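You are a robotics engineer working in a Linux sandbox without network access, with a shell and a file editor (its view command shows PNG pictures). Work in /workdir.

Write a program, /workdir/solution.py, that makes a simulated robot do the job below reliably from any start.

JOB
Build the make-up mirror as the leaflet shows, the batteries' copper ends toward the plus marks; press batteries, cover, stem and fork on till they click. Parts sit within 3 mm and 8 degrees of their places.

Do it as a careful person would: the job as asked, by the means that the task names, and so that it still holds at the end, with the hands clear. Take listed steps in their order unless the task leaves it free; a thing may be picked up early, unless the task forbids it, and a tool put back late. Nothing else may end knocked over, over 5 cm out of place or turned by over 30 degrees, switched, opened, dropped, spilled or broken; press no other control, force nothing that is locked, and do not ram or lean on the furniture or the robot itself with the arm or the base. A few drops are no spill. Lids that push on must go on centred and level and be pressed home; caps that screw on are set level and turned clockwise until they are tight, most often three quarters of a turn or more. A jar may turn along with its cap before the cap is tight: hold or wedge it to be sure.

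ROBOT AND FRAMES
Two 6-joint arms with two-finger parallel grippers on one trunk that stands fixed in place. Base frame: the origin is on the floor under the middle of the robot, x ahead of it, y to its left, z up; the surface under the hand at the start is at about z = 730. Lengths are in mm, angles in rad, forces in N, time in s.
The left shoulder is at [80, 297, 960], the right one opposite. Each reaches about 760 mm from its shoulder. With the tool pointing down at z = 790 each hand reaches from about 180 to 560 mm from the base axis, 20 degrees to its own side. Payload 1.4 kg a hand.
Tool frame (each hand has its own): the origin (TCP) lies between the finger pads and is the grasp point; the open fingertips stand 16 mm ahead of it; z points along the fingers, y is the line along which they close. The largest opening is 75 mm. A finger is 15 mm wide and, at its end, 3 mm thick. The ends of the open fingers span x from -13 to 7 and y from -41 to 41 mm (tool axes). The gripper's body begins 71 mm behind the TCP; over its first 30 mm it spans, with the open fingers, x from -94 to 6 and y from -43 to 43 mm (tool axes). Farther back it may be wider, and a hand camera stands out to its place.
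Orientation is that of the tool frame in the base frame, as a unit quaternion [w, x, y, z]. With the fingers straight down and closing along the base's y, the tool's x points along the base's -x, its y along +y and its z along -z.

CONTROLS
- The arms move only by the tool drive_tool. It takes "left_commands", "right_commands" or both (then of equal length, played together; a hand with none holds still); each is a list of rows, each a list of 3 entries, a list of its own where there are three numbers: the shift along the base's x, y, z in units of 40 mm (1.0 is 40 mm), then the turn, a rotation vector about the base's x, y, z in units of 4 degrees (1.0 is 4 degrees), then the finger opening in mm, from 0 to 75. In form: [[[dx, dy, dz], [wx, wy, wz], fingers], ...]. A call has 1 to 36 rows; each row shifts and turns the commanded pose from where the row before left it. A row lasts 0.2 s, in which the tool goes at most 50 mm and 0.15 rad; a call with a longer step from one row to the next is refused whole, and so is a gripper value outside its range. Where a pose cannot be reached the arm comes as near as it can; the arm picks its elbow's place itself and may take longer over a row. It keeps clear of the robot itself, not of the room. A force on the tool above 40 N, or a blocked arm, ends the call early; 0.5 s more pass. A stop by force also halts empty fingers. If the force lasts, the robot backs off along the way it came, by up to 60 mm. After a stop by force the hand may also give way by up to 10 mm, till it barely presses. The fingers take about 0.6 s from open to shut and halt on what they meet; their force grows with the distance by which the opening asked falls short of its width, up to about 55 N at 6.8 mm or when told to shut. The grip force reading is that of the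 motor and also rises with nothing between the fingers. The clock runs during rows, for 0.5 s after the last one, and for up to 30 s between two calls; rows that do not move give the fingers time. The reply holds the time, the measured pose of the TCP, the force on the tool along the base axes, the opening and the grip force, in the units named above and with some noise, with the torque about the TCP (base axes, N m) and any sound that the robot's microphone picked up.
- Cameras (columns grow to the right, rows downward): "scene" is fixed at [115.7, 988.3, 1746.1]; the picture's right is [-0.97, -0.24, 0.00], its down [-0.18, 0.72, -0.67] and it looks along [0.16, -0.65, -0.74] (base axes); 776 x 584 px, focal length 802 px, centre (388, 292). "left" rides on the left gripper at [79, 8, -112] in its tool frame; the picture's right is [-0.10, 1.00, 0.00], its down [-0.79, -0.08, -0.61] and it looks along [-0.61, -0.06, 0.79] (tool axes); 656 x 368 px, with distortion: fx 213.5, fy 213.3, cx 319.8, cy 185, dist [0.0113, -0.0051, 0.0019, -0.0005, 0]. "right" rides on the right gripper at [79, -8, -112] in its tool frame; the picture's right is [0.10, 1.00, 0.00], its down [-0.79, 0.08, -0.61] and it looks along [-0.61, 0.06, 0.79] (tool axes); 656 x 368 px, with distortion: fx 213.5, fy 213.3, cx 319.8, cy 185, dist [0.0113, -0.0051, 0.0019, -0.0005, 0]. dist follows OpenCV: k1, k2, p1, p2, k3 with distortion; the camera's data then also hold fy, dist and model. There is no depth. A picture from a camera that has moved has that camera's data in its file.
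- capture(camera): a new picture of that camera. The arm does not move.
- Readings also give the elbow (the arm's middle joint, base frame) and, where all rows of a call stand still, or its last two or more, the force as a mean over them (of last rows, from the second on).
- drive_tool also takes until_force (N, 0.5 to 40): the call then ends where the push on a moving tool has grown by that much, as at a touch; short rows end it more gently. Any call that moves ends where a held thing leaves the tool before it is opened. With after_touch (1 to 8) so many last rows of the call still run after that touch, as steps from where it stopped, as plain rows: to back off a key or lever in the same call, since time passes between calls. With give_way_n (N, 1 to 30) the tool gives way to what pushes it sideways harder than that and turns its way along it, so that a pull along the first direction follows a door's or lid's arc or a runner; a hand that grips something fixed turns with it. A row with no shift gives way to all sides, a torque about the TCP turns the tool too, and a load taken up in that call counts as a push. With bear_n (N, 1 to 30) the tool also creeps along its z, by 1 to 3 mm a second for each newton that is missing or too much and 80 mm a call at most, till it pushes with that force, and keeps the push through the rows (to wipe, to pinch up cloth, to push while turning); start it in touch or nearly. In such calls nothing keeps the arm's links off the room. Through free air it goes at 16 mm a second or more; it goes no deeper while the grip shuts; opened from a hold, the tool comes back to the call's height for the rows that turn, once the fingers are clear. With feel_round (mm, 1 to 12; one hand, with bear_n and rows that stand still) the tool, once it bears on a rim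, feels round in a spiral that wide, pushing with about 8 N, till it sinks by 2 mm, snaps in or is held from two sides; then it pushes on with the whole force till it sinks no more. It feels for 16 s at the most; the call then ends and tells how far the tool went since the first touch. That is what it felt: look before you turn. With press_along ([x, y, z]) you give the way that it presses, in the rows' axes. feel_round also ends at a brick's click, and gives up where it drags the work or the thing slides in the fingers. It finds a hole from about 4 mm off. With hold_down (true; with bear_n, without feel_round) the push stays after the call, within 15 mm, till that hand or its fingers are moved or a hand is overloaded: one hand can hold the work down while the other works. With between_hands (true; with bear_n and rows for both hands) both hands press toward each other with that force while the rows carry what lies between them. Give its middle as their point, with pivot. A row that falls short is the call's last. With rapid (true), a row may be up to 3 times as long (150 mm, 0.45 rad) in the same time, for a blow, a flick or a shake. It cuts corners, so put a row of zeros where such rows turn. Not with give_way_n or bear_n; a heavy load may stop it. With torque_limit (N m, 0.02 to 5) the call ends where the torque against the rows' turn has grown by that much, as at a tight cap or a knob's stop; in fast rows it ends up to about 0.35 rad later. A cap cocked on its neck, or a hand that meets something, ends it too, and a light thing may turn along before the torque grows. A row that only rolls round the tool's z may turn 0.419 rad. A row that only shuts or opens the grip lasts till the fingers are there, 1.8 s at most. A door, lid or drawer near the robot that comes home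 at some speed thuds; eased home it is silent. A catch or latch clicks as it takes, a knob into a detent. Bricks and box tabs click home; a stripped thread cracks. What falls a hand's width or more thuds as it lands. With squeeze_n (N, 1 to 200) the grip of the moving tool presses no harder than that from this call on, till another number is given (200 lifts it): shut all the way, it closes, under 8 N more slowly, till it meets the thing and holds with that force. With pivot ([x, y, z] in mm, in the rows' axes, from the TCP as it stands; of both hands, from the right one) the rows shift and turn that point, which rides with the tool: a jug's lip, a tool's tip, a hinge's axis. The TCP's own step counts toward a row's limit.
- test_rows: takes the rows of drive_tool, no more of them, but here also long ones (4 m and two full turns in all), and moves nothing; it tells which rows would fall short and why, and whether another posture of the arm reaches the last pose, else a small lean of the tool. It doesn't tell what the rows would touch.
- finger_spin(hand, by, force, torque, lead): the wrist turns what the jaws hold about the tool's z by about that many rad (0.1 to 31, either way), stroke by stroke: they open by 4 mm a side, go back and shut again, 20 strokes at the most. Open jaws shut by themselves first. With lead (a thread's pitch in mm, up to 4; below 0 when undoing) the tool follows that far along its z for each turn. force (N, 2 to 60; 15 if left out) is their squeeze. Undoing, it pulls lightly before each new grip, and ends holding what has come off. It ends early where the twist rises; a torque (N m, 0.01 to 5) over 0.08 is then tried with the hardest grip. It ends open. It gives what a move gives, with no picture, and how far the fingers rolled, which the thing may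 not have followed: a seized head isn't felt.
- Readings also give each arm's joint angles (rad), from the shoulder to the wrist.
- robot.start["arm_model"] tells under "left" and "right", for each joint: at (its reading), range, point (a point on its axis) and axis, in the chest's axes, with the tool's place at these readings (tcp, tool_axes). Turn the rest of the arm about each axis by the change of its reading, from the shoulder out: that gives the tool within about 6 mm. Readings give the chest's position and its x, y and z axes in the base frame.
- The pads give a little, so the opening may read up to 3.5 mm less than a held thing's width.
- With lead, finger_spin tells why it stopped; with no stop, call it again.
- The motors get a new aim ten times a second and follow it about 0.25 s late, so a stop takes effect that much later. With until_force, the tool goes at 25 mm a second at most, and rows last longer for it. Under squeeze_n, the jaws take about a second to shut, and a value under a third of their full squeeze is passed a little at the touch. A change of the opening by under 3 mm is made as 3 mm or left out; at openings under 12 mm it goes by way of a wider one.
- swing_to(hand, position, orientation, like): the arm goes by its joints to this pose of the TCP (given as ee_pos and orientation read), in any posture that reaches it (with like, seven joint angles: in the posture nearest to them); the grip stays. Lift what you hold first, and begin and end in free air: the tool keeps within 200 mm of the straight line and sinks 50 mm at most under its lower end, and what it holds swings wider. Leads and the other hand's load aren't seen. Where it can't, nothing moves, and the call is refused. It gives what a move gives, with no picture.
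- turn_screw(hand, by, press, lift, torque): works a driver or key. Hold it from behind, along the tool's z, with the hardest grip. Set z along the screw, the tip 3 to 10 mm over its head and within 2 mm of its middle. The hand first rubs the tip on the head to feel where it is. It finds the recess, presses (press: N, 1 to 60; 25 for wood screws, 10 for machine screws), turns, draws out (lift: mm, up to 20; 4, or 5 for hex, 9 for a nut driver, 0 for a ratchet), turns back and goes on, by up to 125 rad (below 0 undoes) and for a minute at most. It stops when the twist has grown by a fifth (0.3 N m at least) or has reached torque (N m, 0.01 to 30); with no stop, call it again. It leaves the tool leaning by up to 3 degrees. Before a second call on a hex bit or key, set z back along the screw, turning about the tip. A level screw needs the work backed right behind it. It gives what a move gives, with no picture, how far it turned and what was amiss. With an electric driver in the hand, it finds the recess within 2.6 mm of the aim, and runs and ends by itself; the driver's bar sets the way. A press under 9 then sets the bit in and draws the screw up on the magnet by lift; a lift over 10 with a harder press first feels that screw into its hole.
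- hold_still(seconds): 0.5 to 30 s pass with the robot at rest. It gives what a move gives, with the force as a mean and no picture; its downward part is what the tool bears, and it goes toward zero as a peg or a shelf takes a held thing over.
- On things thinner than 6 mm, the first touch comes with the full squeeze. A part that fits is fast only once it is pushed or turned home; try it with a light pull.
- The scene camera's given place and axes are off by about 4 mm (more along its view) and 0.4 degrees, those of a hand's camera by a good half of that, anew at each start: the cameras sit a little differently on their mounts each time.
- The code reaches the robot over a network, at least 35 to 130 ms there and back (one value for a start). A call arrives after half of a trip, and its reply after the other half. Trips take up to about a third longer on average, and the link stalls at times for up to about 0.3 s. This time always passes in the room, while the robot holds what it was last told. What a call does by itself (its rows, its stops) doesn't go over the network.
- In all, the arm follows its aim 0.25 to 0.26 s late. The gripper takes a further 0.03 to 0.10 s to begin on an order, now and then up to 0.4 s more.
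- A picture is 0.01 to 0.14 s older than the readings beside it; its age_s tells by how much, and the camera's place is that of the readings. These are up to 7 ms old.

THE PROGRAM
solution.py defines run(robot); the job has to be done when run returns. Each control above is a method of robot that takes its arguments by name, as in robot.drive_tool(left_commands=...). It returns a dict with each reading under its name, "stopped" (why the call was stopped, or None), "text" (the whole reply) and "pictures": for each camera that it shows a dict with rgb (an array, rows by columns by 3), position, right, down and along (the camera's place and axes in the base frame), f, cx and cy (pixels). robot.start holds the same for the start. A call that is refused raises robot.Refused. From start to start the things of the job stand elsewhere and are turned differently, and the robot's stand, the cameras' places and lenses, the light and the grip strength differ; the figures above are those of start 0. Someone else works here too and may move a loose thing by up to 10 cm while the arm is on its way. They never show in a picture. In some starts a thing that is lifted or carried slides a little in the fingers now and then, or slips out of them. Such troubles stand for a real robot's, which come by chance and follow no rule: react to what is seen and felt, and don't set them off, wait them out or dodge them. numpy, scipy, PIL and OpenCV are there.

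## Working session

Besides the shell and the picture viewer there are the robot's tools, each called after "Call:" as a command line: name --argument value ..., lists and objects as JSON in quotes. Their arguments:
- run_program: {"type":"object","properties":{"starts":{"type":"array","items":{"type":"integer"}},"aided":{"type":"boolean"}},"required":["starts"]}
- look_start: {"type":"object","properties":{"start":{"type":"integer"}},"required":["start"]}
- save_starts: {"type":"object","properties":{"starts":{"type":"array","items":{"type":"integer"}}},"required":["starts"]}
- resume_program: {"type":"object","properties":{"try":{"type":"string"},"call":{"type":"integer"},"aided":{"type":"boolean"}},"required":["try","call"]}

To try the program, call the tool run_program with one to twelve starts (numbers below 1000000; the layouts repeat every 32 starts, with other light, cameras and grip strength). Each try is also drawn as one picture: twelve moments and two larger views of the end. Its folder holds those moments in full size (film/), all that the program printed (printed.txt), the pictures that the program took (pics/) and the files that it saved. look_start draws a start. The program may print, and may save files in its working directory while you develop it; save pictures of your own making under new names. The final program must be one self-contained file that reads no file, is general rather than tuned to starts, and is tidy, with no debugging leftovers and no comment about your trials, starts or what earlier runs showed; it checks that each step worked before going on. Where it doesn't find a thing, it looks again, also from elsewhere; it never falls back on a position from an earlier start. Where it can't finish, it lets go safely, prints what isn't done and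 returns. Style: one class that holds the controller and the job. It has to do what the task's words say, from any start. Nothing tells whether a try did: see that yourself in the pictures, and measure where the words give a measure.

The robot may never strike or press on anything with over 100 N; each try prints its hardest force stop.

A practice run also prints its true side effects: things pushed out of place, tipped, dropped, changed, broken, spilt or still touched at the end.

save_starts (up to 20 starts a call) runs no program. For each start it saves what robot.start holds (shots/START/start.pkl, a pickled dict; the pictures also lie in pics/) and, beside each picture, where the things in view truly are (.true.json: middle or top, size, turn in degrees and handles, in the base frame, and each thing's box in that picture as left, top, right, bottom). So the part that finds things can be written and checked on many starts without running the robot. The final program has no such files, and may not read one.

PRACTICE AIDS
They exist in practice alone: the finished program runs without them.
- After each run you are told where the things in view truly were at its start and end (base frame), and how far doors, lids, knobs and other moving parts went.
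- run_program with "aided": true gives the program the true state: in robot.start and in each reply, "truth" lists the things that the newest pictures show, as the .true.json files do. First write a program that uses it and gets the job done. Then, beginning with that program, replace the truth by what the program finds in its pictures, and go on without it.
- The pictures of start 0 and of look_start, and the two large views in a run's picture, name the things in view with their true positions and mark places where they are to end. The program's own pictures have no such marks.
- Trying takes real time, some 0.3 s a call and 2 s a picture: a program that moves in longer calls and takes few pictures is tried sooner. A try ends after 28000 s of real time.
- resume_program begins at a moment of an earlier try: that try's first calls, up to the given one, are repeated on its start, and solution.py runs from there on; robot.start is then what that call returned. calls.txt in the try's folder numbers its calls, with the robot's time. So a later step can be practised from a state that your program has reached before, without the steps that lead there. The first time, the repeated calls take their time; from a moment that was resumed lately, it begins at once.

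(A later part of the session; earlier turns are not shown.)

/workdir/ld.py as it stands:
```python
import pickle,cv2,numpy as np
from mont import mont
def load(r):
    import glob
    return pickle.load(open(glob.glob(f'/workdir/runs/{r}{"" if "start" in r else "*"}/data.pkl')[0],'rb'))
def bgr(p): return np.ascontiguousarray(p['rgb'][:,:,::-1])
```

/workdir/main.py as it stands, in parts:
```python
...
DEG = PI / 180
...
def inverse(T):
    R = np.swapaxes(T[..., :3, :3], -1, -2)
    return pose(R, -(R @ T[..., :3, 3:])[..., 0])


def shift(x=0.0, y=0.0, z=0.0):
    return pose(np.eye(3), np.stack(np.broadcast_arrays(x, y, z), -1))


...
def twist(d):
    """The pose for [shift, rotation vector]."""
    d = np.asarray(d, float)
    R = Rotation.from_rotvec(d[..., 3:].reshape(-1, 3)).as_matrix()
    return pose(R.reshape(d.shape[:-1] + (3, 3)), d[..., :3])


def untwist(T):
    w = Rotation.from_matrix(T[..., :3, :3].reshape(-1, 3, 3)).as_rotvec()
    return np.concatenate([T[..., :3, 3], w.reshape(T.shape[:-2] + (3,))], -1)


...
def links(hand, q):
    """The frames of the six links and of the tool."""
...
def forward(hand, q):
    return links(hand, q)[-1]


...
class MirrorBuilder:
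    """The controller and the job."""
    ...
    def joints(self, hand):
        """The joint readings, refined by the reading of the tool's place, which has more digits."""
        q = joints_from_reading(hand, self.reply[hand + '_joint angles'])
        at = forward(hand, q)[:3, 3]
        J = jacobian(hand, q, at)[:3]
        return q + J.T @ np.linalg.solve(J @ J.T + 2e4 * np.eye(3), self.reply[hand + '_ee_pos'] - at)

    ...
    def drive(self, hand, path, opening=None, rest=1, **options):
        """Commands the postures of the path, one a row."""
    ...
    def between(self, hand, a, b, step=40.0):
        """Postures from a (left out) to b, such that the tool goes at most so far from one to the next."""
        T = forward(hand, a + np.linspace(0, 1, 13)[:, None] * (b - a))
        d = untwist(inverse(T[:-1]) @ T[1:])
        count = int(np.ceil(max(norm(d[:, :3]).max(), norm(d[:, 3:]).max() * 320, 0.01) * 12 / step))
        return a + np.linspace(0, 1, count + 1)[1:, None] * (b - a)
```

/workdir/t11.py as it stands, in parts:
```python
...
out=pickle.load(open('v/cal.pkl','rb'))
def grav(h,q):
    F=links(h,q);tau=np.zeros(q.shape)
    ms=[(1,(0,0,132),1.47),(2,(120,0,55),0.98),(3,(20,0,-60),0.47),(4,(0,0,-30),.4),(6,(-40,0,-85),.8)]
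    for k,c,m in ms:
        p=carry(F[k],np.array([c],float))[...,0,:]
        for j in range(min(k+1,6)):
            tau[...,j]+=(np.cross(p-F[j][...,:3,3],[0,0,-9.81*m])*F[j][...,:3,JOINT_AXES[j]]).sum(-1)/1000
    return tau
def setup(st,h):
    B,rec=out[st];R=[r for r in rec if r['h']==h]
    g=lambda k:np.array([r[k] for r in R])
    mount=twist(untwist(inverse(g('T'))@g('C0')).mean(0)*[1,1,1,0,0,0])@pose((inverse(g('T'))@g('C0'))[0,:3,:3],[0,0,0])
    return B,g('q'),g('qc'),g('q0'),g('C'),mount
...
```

```bash
cd /workdir; cat > t12.py <<'E'
from t11 import *
def design(h,q,qc,q0,mount,C):
    tau=grav(h,q);F=forward(h,q)@mount;e=1e-4
    def col(F2): return untwist(inverse(F)@F2)/e
    JQ=np.stack([col(forward(h,q+e*np.eye(6)[k])@mount) for k in range(6)],-1)
    S=shift(*SHOULDER[h])
    X={'root':np.stack([col(S@twist(e*np.eye(6)[k])@inverse(S)@F) for k in range(6)],-1),'off':JQ,'mount':np.tile(np.eye(6),(len(q),1,1)),
       'sag':JQ*tau[:,None],'dir':JQ*np.sign(qc-q0)[:,None],'sgn':JQ*np.tanh(tau/.05)[:,None],'lag':JQ*((qc-q)/DEG)[:,None],'s':JQ*np.sin(q)[:,None],'c':JQ*np.cos(q)[:,None],'s2':JQ*np.sin(2*q)[:,None],'c2':JQ*np.cos(2*q)[:,None]}
    L=links(h,q)
    X['len']=np.stack([np.concatenate([(np.swapaxes(F[:,:3,:3],1,2)@L[k][:,:3,a:a+1])[...,0],np.zeros((len(q),3))],1) for k,a in((1,2),(2,0),(3,2),(5,2),(0,0),(1,1))],-1)
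    return X,JQ,F
SG={'root':np.r_[2,2,2,.005,.005,.005],'off':np.r_[.01,.01,.01,.03,.03,.03],'mount':np.r_[2,2,2,.004,.004,.004],'sag':np.r_[0,.03,.06,.3,.3,.3]*DEG,'dir':np.full(6,.07*DEG),'sgn':np.r_[0,0,0,.1,.1,.1]*DEG,'lag':np.full(6,.1*DEG),'s':np.full(6,.3*DEG),'c':np.full(6,.3*DEG),'s2':np.full(6,.1*DEG),'c2':np.full(6,.1*DEG),'len':np.full(6,1.)}
for use in (['root','off','mount'],['root','off','mount','sag'],['root','off','mount','sag','dir'],['root','off','mount','sag','lag'],['root','off','mount','sag','dir','sgn'],['root','off','mount','sag','dir','s','c'],['root','off','mount','sag','dir','s2','c2'],['root','off','mount','sag','dir','len']):
    allE=[];xs=[]
    for st in out:
        for h in HANDS:
            B,q,qc,q0,C,mount=setup(st,h);X,JQ,F=design(h,q,qc,q0,mount,C)
            info=np.array([r['info'] for r in out[st][1] if r['h']==h])
            A=np.concatenate([X[u]*SG[u] for u in use],-1);y=untwist(inverse(F)@C)
            R=np.linalg.inv(info)*1.5+(JQ*(np.r_[.04,.04,.05,.08,.08,.08]*DEG)**2)@np.swapaxes(JQ,1,2);W=np.linalg.inv(R)
            Hs=np.swapaxes(A,1,2)@W@A;bs=(np.swapaxes(A,1,2)@W@y[...,None])[...,0]
            tip=inverse(mount)[:3,3]
            for k in range(len(q)):
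                x=np.linalg.solve(Hs.sum(0)-Hs[k]+np.eye(A.shape[2]),bs.sum(0)-bs[k]);e=y[k]-A[k]@x
                pb=(inverse(C[k])@B)[:3,3]
                allE.append(np.r_[F[k,:3,:3]@(e[:3]+np.cross(e[3:],tip)),e[3:]/DEG,e@W[k]@e/6])
            xs.append(np.linalg.solve(Hs.sum(0)+np.eye(A.shape[2]),bs.sum(0))*np.concatenate([SG[u] for u in use]))
    allE=np.array(allE);print(use,np.sqrt((allE[:,:6]**2).mean(0)),allE[:,6].mean().round(2))
    if use[-1]=='dir':
        xs=np.array(xs);xs[:,3:12]/=DEG;xs[:,15:]/=DEG;print(xs[:,:18]);print(xs[:,18:])
print(np.sqrt(np.median(np.einsum('nii->ni',np.linalg.inv(info)),0))*[1,1,1,57,57,57])
E
python3 t12.py
```

```text
['root', 'off', 'mount'] [0.97 1.02 0.78 0.16 0.21 0.18] 2.05
['root', 'off', 'mount', 'sag'] [0.88 1.01 0.77 0.15 0.18 0.15] 1.69
['root', 'off', 'mount', 'sag', 'dir'] [0.74 0.88 0.66 0.14 0.16 0.12] 1.14
[[-7.18  2.52 -0.33  0.32 -0.82  0.02  0.07  0.   -0.22 -1.4  -0.69  1.28  1.91 -2.11 -1.64  0.17 -0.08 -0.16]
 [ 4.27 -1.26 -0.7  -0.25 -0.81  0.03  0.1   0.19  0.08  0.97 -0.32 -1.39  0.89 -0.47 -0.06 -0.32 -0.03 -0.03]
 [-6.26  3.16  2.01 -0.02 -0.77  0.02  0.06  0.79 -0.31 -1.65 -0.71  0.57  2.67 -0.1  -2.34 -0.06  0.11 -0.03]
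 [ 2.85 -1.52 -0.19 -0.29 -0.9  -0.03 -0.13  0.53 -0.29  1.2   0.   -2.39  1.63 -0.44  0.87 -0.12 -0.05 -0.04]
 [ 5.14  2.16 -0.61  0.01 -1.02 -0.08 -0.31  0.5   0.16  0.86  0.39  1.6   2.65 -0.9  -0.17  0.06  0.2   0.03]
 [12.59 -1.59 -2.75 -0.5  -0.67 -0.07 -0.29 -0.05 -0.11  3.57  0.85 -0.76  2.17 -0.49  0.23  0.05 -0.17 -0.19]]
[[ 0.    0.04  0.01  0.28  0.41  0.   -0.12 -0.05 -0.01 -0.02 -0.05 -0.04]
 [ 0.    0.03  0.01  0.32  0.4   0.02 -0.16 -0.04  0.   -0.03 -0.04  0.  ]
 [ 0.   -0.    0.05  0.23  0.46  0.07 -0.12 -0.05 -0.02  0.   -0.06 -0.03]
 [ 0.    0.03  0.    0.29  0.5  -0.02 -0.05 -0.07  0.03  0.02 -0.01 -0.04]
 [ 0.    0.02  0.02  0.29  0.46 -0.02 -0.14 -0.05 -0.01 -0.02 -0.05 -0.01]
 [ 0.    0.03  0.02  0.28  0.13 -0.05 -0.11 -0.07  0.    0.01 -0.05 -0.06]]
['root', 'off', 'mount', 'sag', 'lag'] [0.69 0.73 0.63 0.14 0.15 0.11] 0.95
['root', 'off', 'mount', 'sag', 'dir', 'sgn'] [0.72 0.87 0.65 0.14 0.16 0.12] 1.09
['root', 'off', 'mount', 'sag', 'dir', 's', 'c'] [0.74 0.9  0.64 0.14 0.16 0.12] 1.14
['root', 'off', 'mount', 'sag', 'dir', 's2', 'c2'] [0.74 0.89 0.64 0.14 0.16 0.12] 1.12
['root', 'off', 'mount', 'sag', 'dir', 'len'] [0.74 0.88 0.66 0.14 0.16 0.12] 1.13
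[0.77 0.93 0.44 0.14 0.14 0.09]
```

```bash
cd /workdir; sed -i "s/if use\[-1\]=='dir':/if use[-1]=='lag':/; s/'root':np.r_\[2,2,2,.005,.005,.005\]/'root':np.r_[8,8,5,.01,.015,.005]/; s/'lag':np.full(6,.1\*DEG)/'lag':np.full(6,.25*DEG)/" t12.py; python3 t12.py | sed -n 4,16p
cat > solution.py <<'E'
import sys; sys.path.insert(0,'/workdir')
from main import *
import pickle
np.set_printoptions(suppress=True,precision=2,linewidth=170)
def run(robot):
    s=MirrorBuilder(robot); rng=np.random.default_rng(1);log=[]
    h='left'
    s.drive('right',s.between('right',s.aim['right'],np.array([-.5,0,1.7,1.2,0,0])))
    for q in (np.array([-.5,.7,1.3,.95,.1,-.7]),np.array([-.3,1.05,.9,.7,-.3,.5]),np.array([0,.2,2.0,.7,.3,.5])):
      s.drive(h,s.between(h,s.aim[h],q))
      for size,n in ((3,2),(3,6),(1.5,1),(5,3)):
        for k in range(8):
            sg=np.array([1,1,-1,1,-1,1])*(1 if k<4 else -1);goal=q+rng.uniform(-.5,.5,6)*DEG
            amp=np.array([1,1.7,1,1.3,1.3,1.3])*size*DEG
            s.drive(h,s.between(h,s.aim[h],goal-sg*amp,25),rest=1)
            a=s.aim[h];s.drive(h,a+np.linspace(0,1,n+1)[1:,None]*(goal-a),rest=1) if size*5/n<8 else s.drive(h,s.between(h,a,goal,45),rest=1)
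            log.append((q,size,n,sg,goal,s.joints(h)))
        E=np.array([(l[4]-l[5])/DEG for l in log[-8:]]);print(size,n,E[:4].mean(0),E[4:].mean(0),np.r_[E[:4]-E[:4].mean(0),E[4:]-E[4:].mean(0)].std(0))
    pickle.dump(log,open('data.pkl','wb'))
E
```

```text
['root', 'off', 'mount', 'sag', 'lag'] [0.68 0.71 0.63 0.14 0.15 0.11] 0.89
[[-7.49  3.18 -0.15  0.23 -0.98  0.01  0.02  0.29 -0.28 -1.4  -0.71  1.34  2.01 -2.2  -1.21  0.15 -0.09 -0.17]
 [ 4.59 -1.28 -0.6  -0.24 -0.85  0.03  0.12  0.14  0.24  0.93 -0.33 -1.43  0.79 -0.45 -0.02 -0.31 -0.03 -0.02]
 [-6.98  3.12  2.09 -0.06 -0.91  0.02  0.08  1.1  -0.47 -1.65 -0.72  0.53  2.78 -0.02 -2.14 -0.07  0.11 -0.03]
 [ 3.88 -0.11 -2.69 -0.12 -1.12 -0.04 -0.15  0.3  -0.07  1.36  0.03 -2.33  1.8   0.07 -0.16 -0.1  -0.03 -0.04]
 [ 5.35  2.5  -0.63 -0.07 -1.16 -0.09 -0.35  0.59  0.15  0.86  0.42  1.68  2.63 -0.94  0.03  0.06  0.18  0.01]
 [13.18 -1.52 -3.48 -0.36 -0.8  -0.06 -0.24 -0.02  0.02  3.62  0.83 -0.82  2.17 -0.19  0.01  0.04 -0.15 -0.18]]
[[ 0.    0.04  0.    0.3   0.39  0.   -0.4  -0.05 -0.02 -0.03 -0.09 -0.03]
 [ 0.    0.03 -0.01  0.34  0.43  0.02 -0.52 -0.06 -0.01 -0.04 -0.02 -0.01]
 [ 0.   -0.01  0.05  0.25  0.43  0.03 -0.55 -0.05 -0.05 -0.   -0.07 -0.06]
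 [ 0.    0.04  0.    0.25  0.41  0.02 -0.62 -0.06 -0.02 -0.02 -0.1  -0.04]
 [ 0.    0.03  0.02  0.31  0.54 -0.   -0.39 -0.07 -0.02 -0.01 -0.05 -0.02]
 [ 0.    0.04  0.01  0.28  0.23 -0.06 -0.48 -0.07  0.    0.02 -0.07 -0.07]]
```

Call:
run_program --starts '[26,7]'

```text
start 26: the program ran to its end; ended at 273 s after 196 calls; force stops 0; side effects: none; picture: runs/012_start26/film.png
truly, at the start (base frame, mm): earring dish middle [676.0, -139.0, 752.0], turned -86.0 degrees; round mirror middle [617.0, -115.0, 799.0], turned -88.0 degrees; battery middle [373.0, 380.0, 747.0], turned -30.0 degrees; battery middle [675.0, 315.0, 744.0], turned 164.0 degrees; battery cover middle [399.0, 118.0, 752.0], turned -88.0 degrees; mirror stem middle [390.0, -104.0, 750.0], turned 117.0 degrees; mirror fork middle [584.0, 359.0, 751.0], turned 96.0 degrees; blue work board middle [524.0, 107.0, 766.0], turned -88.0 degrees; mirror base middle [544.0, 107.0, 758.0], turned -88.0 degrees
truly, at the end (base frame, mm): earring dish middle [676.0, -139.0, 752.0], turned -86.0 degrees; round mirror middle [617.0, -115.0, 799.0], turned -88.0 degrees; battery middle [373.0, 380.0, 747.0], turned -30.0 degrees; battery middle [675.0, 315.0, 744.0], turned 164.0 degrees; battery cover middle [399.0, 118.0, 752.0], turned -88.0 degrees; mirror stem middle [390.0, -104.0, 750.0], turned 117.0 degrees; mirror fork middle [584.0, 359.0, 751.0], turned 96.0 degrees; mirror base middle [544.0, 107.0, 758.0], turned -88.0 degrees; blue work board middle [524.0, 107.0, 766.0], turned -88.0 degrees
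3 2 [ 0.17  1.18 -1.13  0.85 -0.61  0.65] [-0.18 -1.38  0.7  -0.58  0.85 -0.57] [0.04 0.19 0.29 0.29 0.08 0.09]
3 6 [ 0.26  1.24 -1.18  0.68 -0.51  0.64] [-0.46 -1.36  0.35 -0.32  0.96 -0.43] [0.07 0.18 0.31 0.19 0.09 0.11]
1.5 1 [ 0.18  0.93 -0.91  0.6  -0.44  0.75] [-0.52 -1.25  0.16 -0.57  0.97 -0.38] [0.05 0.18 0.14 0.13 0.1  0.07]
5 3 [-0.06  0.89 -1.34  0.8  -0.65  0.87] [-0.29 -1.24  0.72 -0.58  1.05 -0.52] [0.04 0.09 0.04 0.11 0.08 0.1 ]
3 2 [-0.06  1.38 -1.35  0.98 -0.81  0.69] [-0.12 -1.36 -0.07 -0.08  0.91 -0.61] [0.05 0.07 0.18 0.26 0.09 0.11]
3 6 [ 0.25  1.53 -1.53  1.11 -0.84  0.62] [-0.41 -1.63  0.33 -0.34  0.83 -0.52] [0.03 0.1  0.23 0.19 0.07 0.13]
1.5 1 [ 0.21  0.92 -1.19  1.1  -0.87  0.62] [-0.33 -0.73  0.01 -0.44  0.76 -0.56] [0.06 0.14 0.3  0.16 0.1  0.09]
5 3 [ 0.05  1.39 -1.43  0.97 -1.05  0.59] [-0.08 -1.15  0.23 -0.22  0.75 -0.71] [0.05 0.15 0.23 0.27 0.07 0.1 ]
3 2 [ 0.32  0.81 -1.14  0.75 -0.68  0.66] [-0.47 -0.8   0.55 -0.38  1.09 -0.5 ] [0.09 0.06 0.1  0.06 0.12 0.14]
3 6 [ 0.36  1.01 -1.26  0.88 -0.63  0.61] [-0.38 -0.96  0.44 -0.28  0.73 -0.64] [0.05 0.15 0.15 0.12 0.05 0.12]
1.5 1 [ 0.4   0.95 -0.97  0.95 -0.67  0.63] [-0.37 -0.92  0.22 -0.22  0.75 -0.63] [0.09 0.09 0.07 0.15 0.09 0.1 ]
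5 3 [ 0.3   0.84 -1.27  0.97 -0.72  0.66] [-0.21 -0.63  0.57 -0.6   0.99 -0.73] [0.06 0.12 0.21 0.14 0.08 0.11]

start 7: the program ran to its end; ended at 282 s after 196 calls; force stops 0; side effects: none; picture: runs/012_start7/film.png
truly, at the start (base frame, mm): earring dish middle [471.0, -295.0, 752.0], turned 22.0 degrees; round mirror middle [567.0, -257.0, 799.0], turned -84.0 degrees; battery middle [529.0, 173.0, 747.0], turned 61.0 degrees; battery middle [561.0, 27.0, 747.0], turned 67.0 degrees; battery cover middle [265.0, 192.0, 749.0], turned -4.0 degrees; mirror stem middle [431.0, -235.0, 754.0], turned -5.0 degrees; mirror fork middle [323.0, 68.0, 749.0], turned -5.0 degrees; mirror base middle [477.0, -40.0, 758.0], turned -84.0 degrees; blue work board middle [457.0, -42.0, 766.0], turned -84.0 degrees
truly, at the end (base frame, mm): earring dish middle [471.0, -295.0, 752.0], turned 22.0 degrees; round mirror middle [567.0, -257.0, 799.0], turned -84.0 degrees; battery middle [529.0, 173.0, 747.0], turned 61.0 degrees; battery middle [561.0, 27.0, 747.0], turned 67.0 degrees; battery cover middle [265.0, 192.0, 749.0], turned -4.0 degrees; mirror stem middle [431.0, -235.0, 754.0], turned -5.0 degrees; mirror fork middle [323.0, 68.0, 749.0], turned -5.0 degrees; mirror base middle [477.0, -40.0, 758.0], turned -84.0 degrees; blue work board middle [457.0, -42.0, 766.0], turned -84.0 degrees; face cloth middle [753.0, 537.0, 748.0], its own corners [[810.0, 545.0, 733.0], [797.0, 440.0, 748.0], [746.0, 413.0, 759.0], [796.0, 659.0, 733.0]], 29% lying open
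3 2 [ 0.24  1.05 -1.    0.86 -0.72  0.63] [-0.24 -1.19  0.34 -0.61  0.93 -0.66] [0.1  0.17 0.25 0.1  0.07 0.11]
3 6 [ 0.38  1.29 -1.15  0.77 -0.55  0.71] [-0.46 -1.52  0.6  -0.76  0.83 -0.51] [0.1  0.14 0.14 0.09 0.1  0.11]
1.5 1 [ 0.22  0.75 -0.32  0.31 -0.52  0.84] [-0.52 -1.3   0.07 -0.56  0.84 -0.47] [0.11 0.22 0.31 0.22 0.06 0.19]
5 3 [-0.09  0.93 -1.31  0.86 -0.62  1.02] [-0.32 -1.03  0.56 -0.72  0.87 -0.57] [0.15 0.26 0.44 0.23 0.1  0.22]
3 2 [-0.04  1.66 -1.8   1.32 -0.81  0.7 ] [-0.22 -1.86  0.55 -0.77  0.77 -0.54] [0.07 0.29 0.68 0.5  0.09 0.06]
3 6 [ 0.31  1.49 -1.35  1.09 -0.81  0.57] [-0.49 -1.81  0.36 -0.66  0.84 -0.5 ] [0.05 0.23 0.43 0.33 0.1  0.08]
1.5 1 [ 0.24  0.57 -0.77  0.86 -0.82  0.65] [-0.41 -0.59 -0.17 -0.46  0.72 -0.64] [0.09 0.14 0.15 0.26 0.08 0.09]
5 3 [ 0.01  0.95 -0.87  0.66 -0.89  0.71] [-0.09 -0.75 -0.21 -0.14  0.8  -0.87] [0.11 0.6  0.97 0.52 0.1  0.12]
3 2 [ 0.31  0.8  -0.93  0.69 -0.73  0.74] [-0.46 -0.95  0.85 -0.92  0.84 -0.57] [0.13 0.23 0.3  0.13 0.15 0.12]
3 6 [ 0.29  0.83 -0.9   0.71 -0.61  0.76] [-0.51 -1.12  0.56 -0.45  0.81 -0.5 ] [0.1  0.18 0.2  0.16 0.11 0.15]
1.5 1 [ 0.5   0.83 -0.66  0.85 -0.75  0.57] [-0.41 -1.08  0.53 -0.62  0.84 -0.6 ] [0.12 0.14 0.19 0.19 0.14 0.15]
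5 3 [ 0.51  0.93 -1.4   0.98 -0.82  0.54] [-0.24 -0.69  0.63 -0.68  0.96 -0.8 ] [0.1  0.16 0.27 0.21 0.09 0.13]
```

```bash
cd /workdir; python3 - <<'E'
from dv import *
for st in (26,7):
    log=pickle.load(open(f'runs/012_start{st}/data.pkl','rb'))
    for i in range(0,len(log),4):
        L=log[i:i+4];P=np.array([forward('left',l[5])[:3,3]-forward('left',l[4])[:3,3] for l in L])
        print(st,L[0][1:3],P.mean(0),P.std(0,ddof=1), ((np.array([l[4]-l[5] for l in L])/DEG)[:,1:4].T.tolist() if 0 else ''))
    for l in log[32:64]: print((l[4]-l[5])/DEG, (l[4]-l[0])/DEG) if st==7 else 0
E
```

```text
26 (3, 2) [0.31 0.74 4.48] [0.37 0.13 0.77] 
26 (3, 2) [-1.81 -0.58 -8.03] [0.25 0.21 0.21] 
26 (3, 6) [-0.87  0.25  4.51] [0.68 0.9  0.41] 
26 (3, 6) [-1.54  1.54 -9.45] [0.25 0.36 0.07] 
26 (1.5, 1) [-0.09  0.38  3.43] [0.43 0.37 0.92] 
26 (1.5, 1) [-2.96  2.85 -9.48] [0.97 0.69 2.72] 
26 (5, 3) [-0.26  3.31  1.42] [0.61 0.12 0.59] 
26 (5, 3) [-1.4  -0.38 -7.06] [0.41 0.54 1.09] 
26 (3, 2) [1.93 2.78 5.88] [1.23 0.51 0.87] 
26 (3, 2) [ -4.12  -0.34 -12.34] [0.27 0.41 0.74] 
26 (3, 6) [ 0.65 -0.02  6.37] [0.41 0.35 0.68] 
26 (3, 6) [ -2.69   2.48 -13.19] [0.32 0.55 0.98] 
26 (1.5, 1) [1.11 0.37 2.42] [0.97 0.51 2.56] 
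26 (1.5, 1) [-2.69  1.77 -6.48] [1.73 0.33 2.29] 
26 (5, 3) [1.41 2.4  5.25] [0.78 0.28 0.93] 
26 (5, 3) [-2.82 -0.82 -8.91] [0.77 0.74 1.21] 
26 (3, 2) [-2.64  0.59 -0.07] [0.35 0.36 0.17] 
26 (3, 2) [ 0.65 -0.81 -2.5 ] [0.36 0.32 0.33] 
26 (3, 6) [-2.47  0.18  0.5 ] [0.54 0.29 0.53] 
26 (3, 6) [ 0.22 -0.38 -3.73] [0.1  0.48 0.58] 
26 (1.5, 1) [-0.58  0.09  1.5 ] [1.29 0.35 1.18] 
26 (1.5, 1) [-0.74 -0.44 -4.4 ] [0.62 0.44 0.45] 
26 (5, 3) [-2.48  0.8  -0.36] [1.01 0.55 0.37] 
26 (5, 3) [ 0.28 -2.14 -1.58] [0.56 0.4  0.26] 
7 (3, 2) [0.66 0.2  4.19] [0.46 1.31 0.59] 
7 (3, 2) [-3.25  0.43 -8.26] [1.55 0.12 0.22] 
7 (3, 6) [-0.62 -0.83  5.09] [0.42 0.53 0.79] 
7 (3, 6) [-2.16  2.26 -9.48] [0.76 0.95 1.83] 
7 (1.5, 1) [ 1.19 -0.38  4.8 ] [1.6  0.6  1.42] 
7 (1.5, 1) [ -3.3    3.39 -10.16] [1.92 0.82 2.63] 
7 (5, 3) [0.31 3.34 1.84] [1.68 1.14 0.36] 
7 (5, 3) [-2.03  0.78 -6.06] [0.7  1.21 0.18] 
7 (3, 2) [1.71 2.61 6.49] [1.16 0.42 0.31] 
7 (3, 2) [ -4.58   1.16 -14.69] [1.7  1.26 1.11] 
7 (3, 6) [ 1.   -0.91  7.15] [0.99 0.57 1.82] 
7 (3, 6) [ -3.81   3.58 -15.09] [1.03 0.45 1.59] 
7 (1.5, 1) [ 1.14 -0.14  1.18] [0.97 1.34 1.68] 
7 (1.5, 1) [-2.86  2.71 -6.17] [1.8  1.12 2.06] 
7 (5, 3) [1.69 2.31 3.83] [1.7  1.18 1.92] 
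7 (5, 3) [-3.61 -0.69 -7.35] [1.4  0.38 1.94] 
7 (3, 2) [-1.75  0.81  0.8 ] [1.18 0.73 0.19] 
7 (3, 2) [-0.1  -0.21 -2.09] [1.19 0.54 0.94] 
7 (3, 6) [-1.39  0.63  1.09] [0.26 0.78 0.42] 
7 (3, 6) [-0.15  0.24 -4.11] [0.81 0.42 0.32] 
7 (1.5, 1) [ 0.76 -0.35  2.24] [1.6  0.57 1.39] 
7 (1.5, 1) [-0.86 -0.48 -4.11] [0.53 0.65 0.42] 
7 (5, 3) [-2.94 -0.16 -0.45] [1.22 0.18 0.44] 
7 (5, 3) [ 0.2  -1.95 -1.68] [0.98 0.9  0.88] 
[-0.08  1.67 -1.79  1.05 -0.73  0.73] [-0.14  0.26 -0.47 -0.05 -0.13 -0.02]
[-0.11  1.83 -2.36  2.31 -0.71  0.74] [-0.37 -0.28  0.06 -0.11  0.29  0.11]
[-0.03  1.34 -1.14  0.72 -0.82  0.78] [ 0.36  0.23  0.1  -0.21  0.28 -0.25]
[ 0.07  1.81 -1.92  1.19 -0.97  0.57] [-0.42  0.46  0.04  0.27  0.03  0.11]
[-0.18 -1.75  0.25 -0.42  0.79 -0.58] [-0.47 -0.31  0.17  0.07 -0.34  0.45]
[-0.14 -2.46  1.95 -1.37  0.79 -0.54] [-0.35  0.01 -0.36  0.22 -0.22 -0.37]
[-0.32 -1.49 -0.41 -0.52  0.86 -0.52] [-0.45 -0.33 -0.31  0.04 -0.05  0.46]
[-0.23 -1.76  0.42 -0.79  0.66 -0.53] [ 0.45  0.3   0.17  0.35  0.44 -0.48]
[ 0.35  1.7  -1.32  1.19 -0.93  0.51] [-0.38 -0.14 -0.41  0.1  -0.24 -0.24]
[ 0.34  1.   -0.47  0.46 -0.7   0.68] [-0.21 -0.4   0.24  0.15  0.11 -0.47]
[ 0.3   1.63 -1.53  1.27 -0.95  0.45] [-0.07  0.19 -0.34 -0.11 -0.48 -0.42]
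[ 0.26  1.65 -2.08  1.46 -0.65  0.67] [-0.28 -0.09 -0.04  0.38 -0.18 -0.48]
[-0.43 -1.83  0.14 -0.5   0.87 -0.51] [ 0.33 -0.44 -0.41  0.46  0.25 -0.16]
[-0.53 -1.94  0.41 -0.72  0.83 -0.48] [-0.37 -0.11 -0.16  0.37 -0.08 -0.42]
[-0.44 -1.9   0.61 -1.07  0.77 -0.58] [ 0.43  0.12 -0.38 -0.39 -0.03 -0.41]
[-0.56 -1.57  0.28 -0.36  0.9  -0.44] [ 0.13  0.12 -0.47  0.31  0.29  0.42]
[ 0.27  0.53 -1.08  0.96 -0.74  0.69] [ 0.17  0.19 -0.34 -0.48 -0.43  0.46]
[ 0.24  0.8  -0.79  0.93 -0.85  0.53] [ 0.15  0.45 -0.15  0.26 -0.43 -0.33]
[ 0.07  0.51 -0.68  0.81 -0.89  0.71] [-0.22  0.05  0.06 -0.   -0.08  0.08]
[ 0.39  0.44 -0.52  0.75 -0.8   0.69] [ 0.47 -0.04  0.34 -0.44 -0.11  0.06]
[-0.41 -0.57 -0.22 -0.65  0.77 -0.54] [ 0.12 -0.25 -0.1   0.45  0.15  0.08]
[-0.51 -0.75 -0.24 -0.91  0.84 -0.56] [-0.43 -0.45 -0.29 -0.36  0.48 -0.5 ]
[-0.39 -0.64 -0.06 -0.33  0.71 -0.77] [-0.13 -0.44  0.14 -0.45 -0.43 -0.42]
[-0.32 -0.38 -0.17  0.04  0.58 -0.71] [-0.23  0.08  0.31 -0.23 -0.22  0.32]
[ 0.23  1.82 -2.04  1.36 -1.02  0.47] [ 0.25 -0.37  0.31  0.33 -0.32  0.13]
[-0.18  0.07  0.55 -0.16 -0.72  0.9 ] [-0.3  -0.26 -0.01  0.02 -0.02  0.04]
[-0.01  0.62 -0.17  0.29 -0.86  0.78] [-0.29  0.28 -0.22  0.41  0.02 -0.2 ]
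[ 0.01  1.28 -1.83  1.15 -0.97  0.68] [-0.33 -0.01 -0.12  0.12 -0.   -0.46]
[-0.16 -0.49 -0.38  0.06  0.82 -0.87] [ 0.33 -0.45  0.33  0.31  0.42  0.16]
[-0.06  0.   -1.41  0.33  0.79 -0.8 ] [-0.34 -0.06 -0.06  0.13 -0.12  0.18]
[-0.11 -1.21  0.09 -0.18  0.91 -0.91] [-0.3  -0.15  0.04 -0.07 -0.38  0.47]
[-0.05 -1.29  0.85 -0.76  0.66 -0.9 ] [ 0.19  0.33 -0.14  0.44  0.31  0.48]
```

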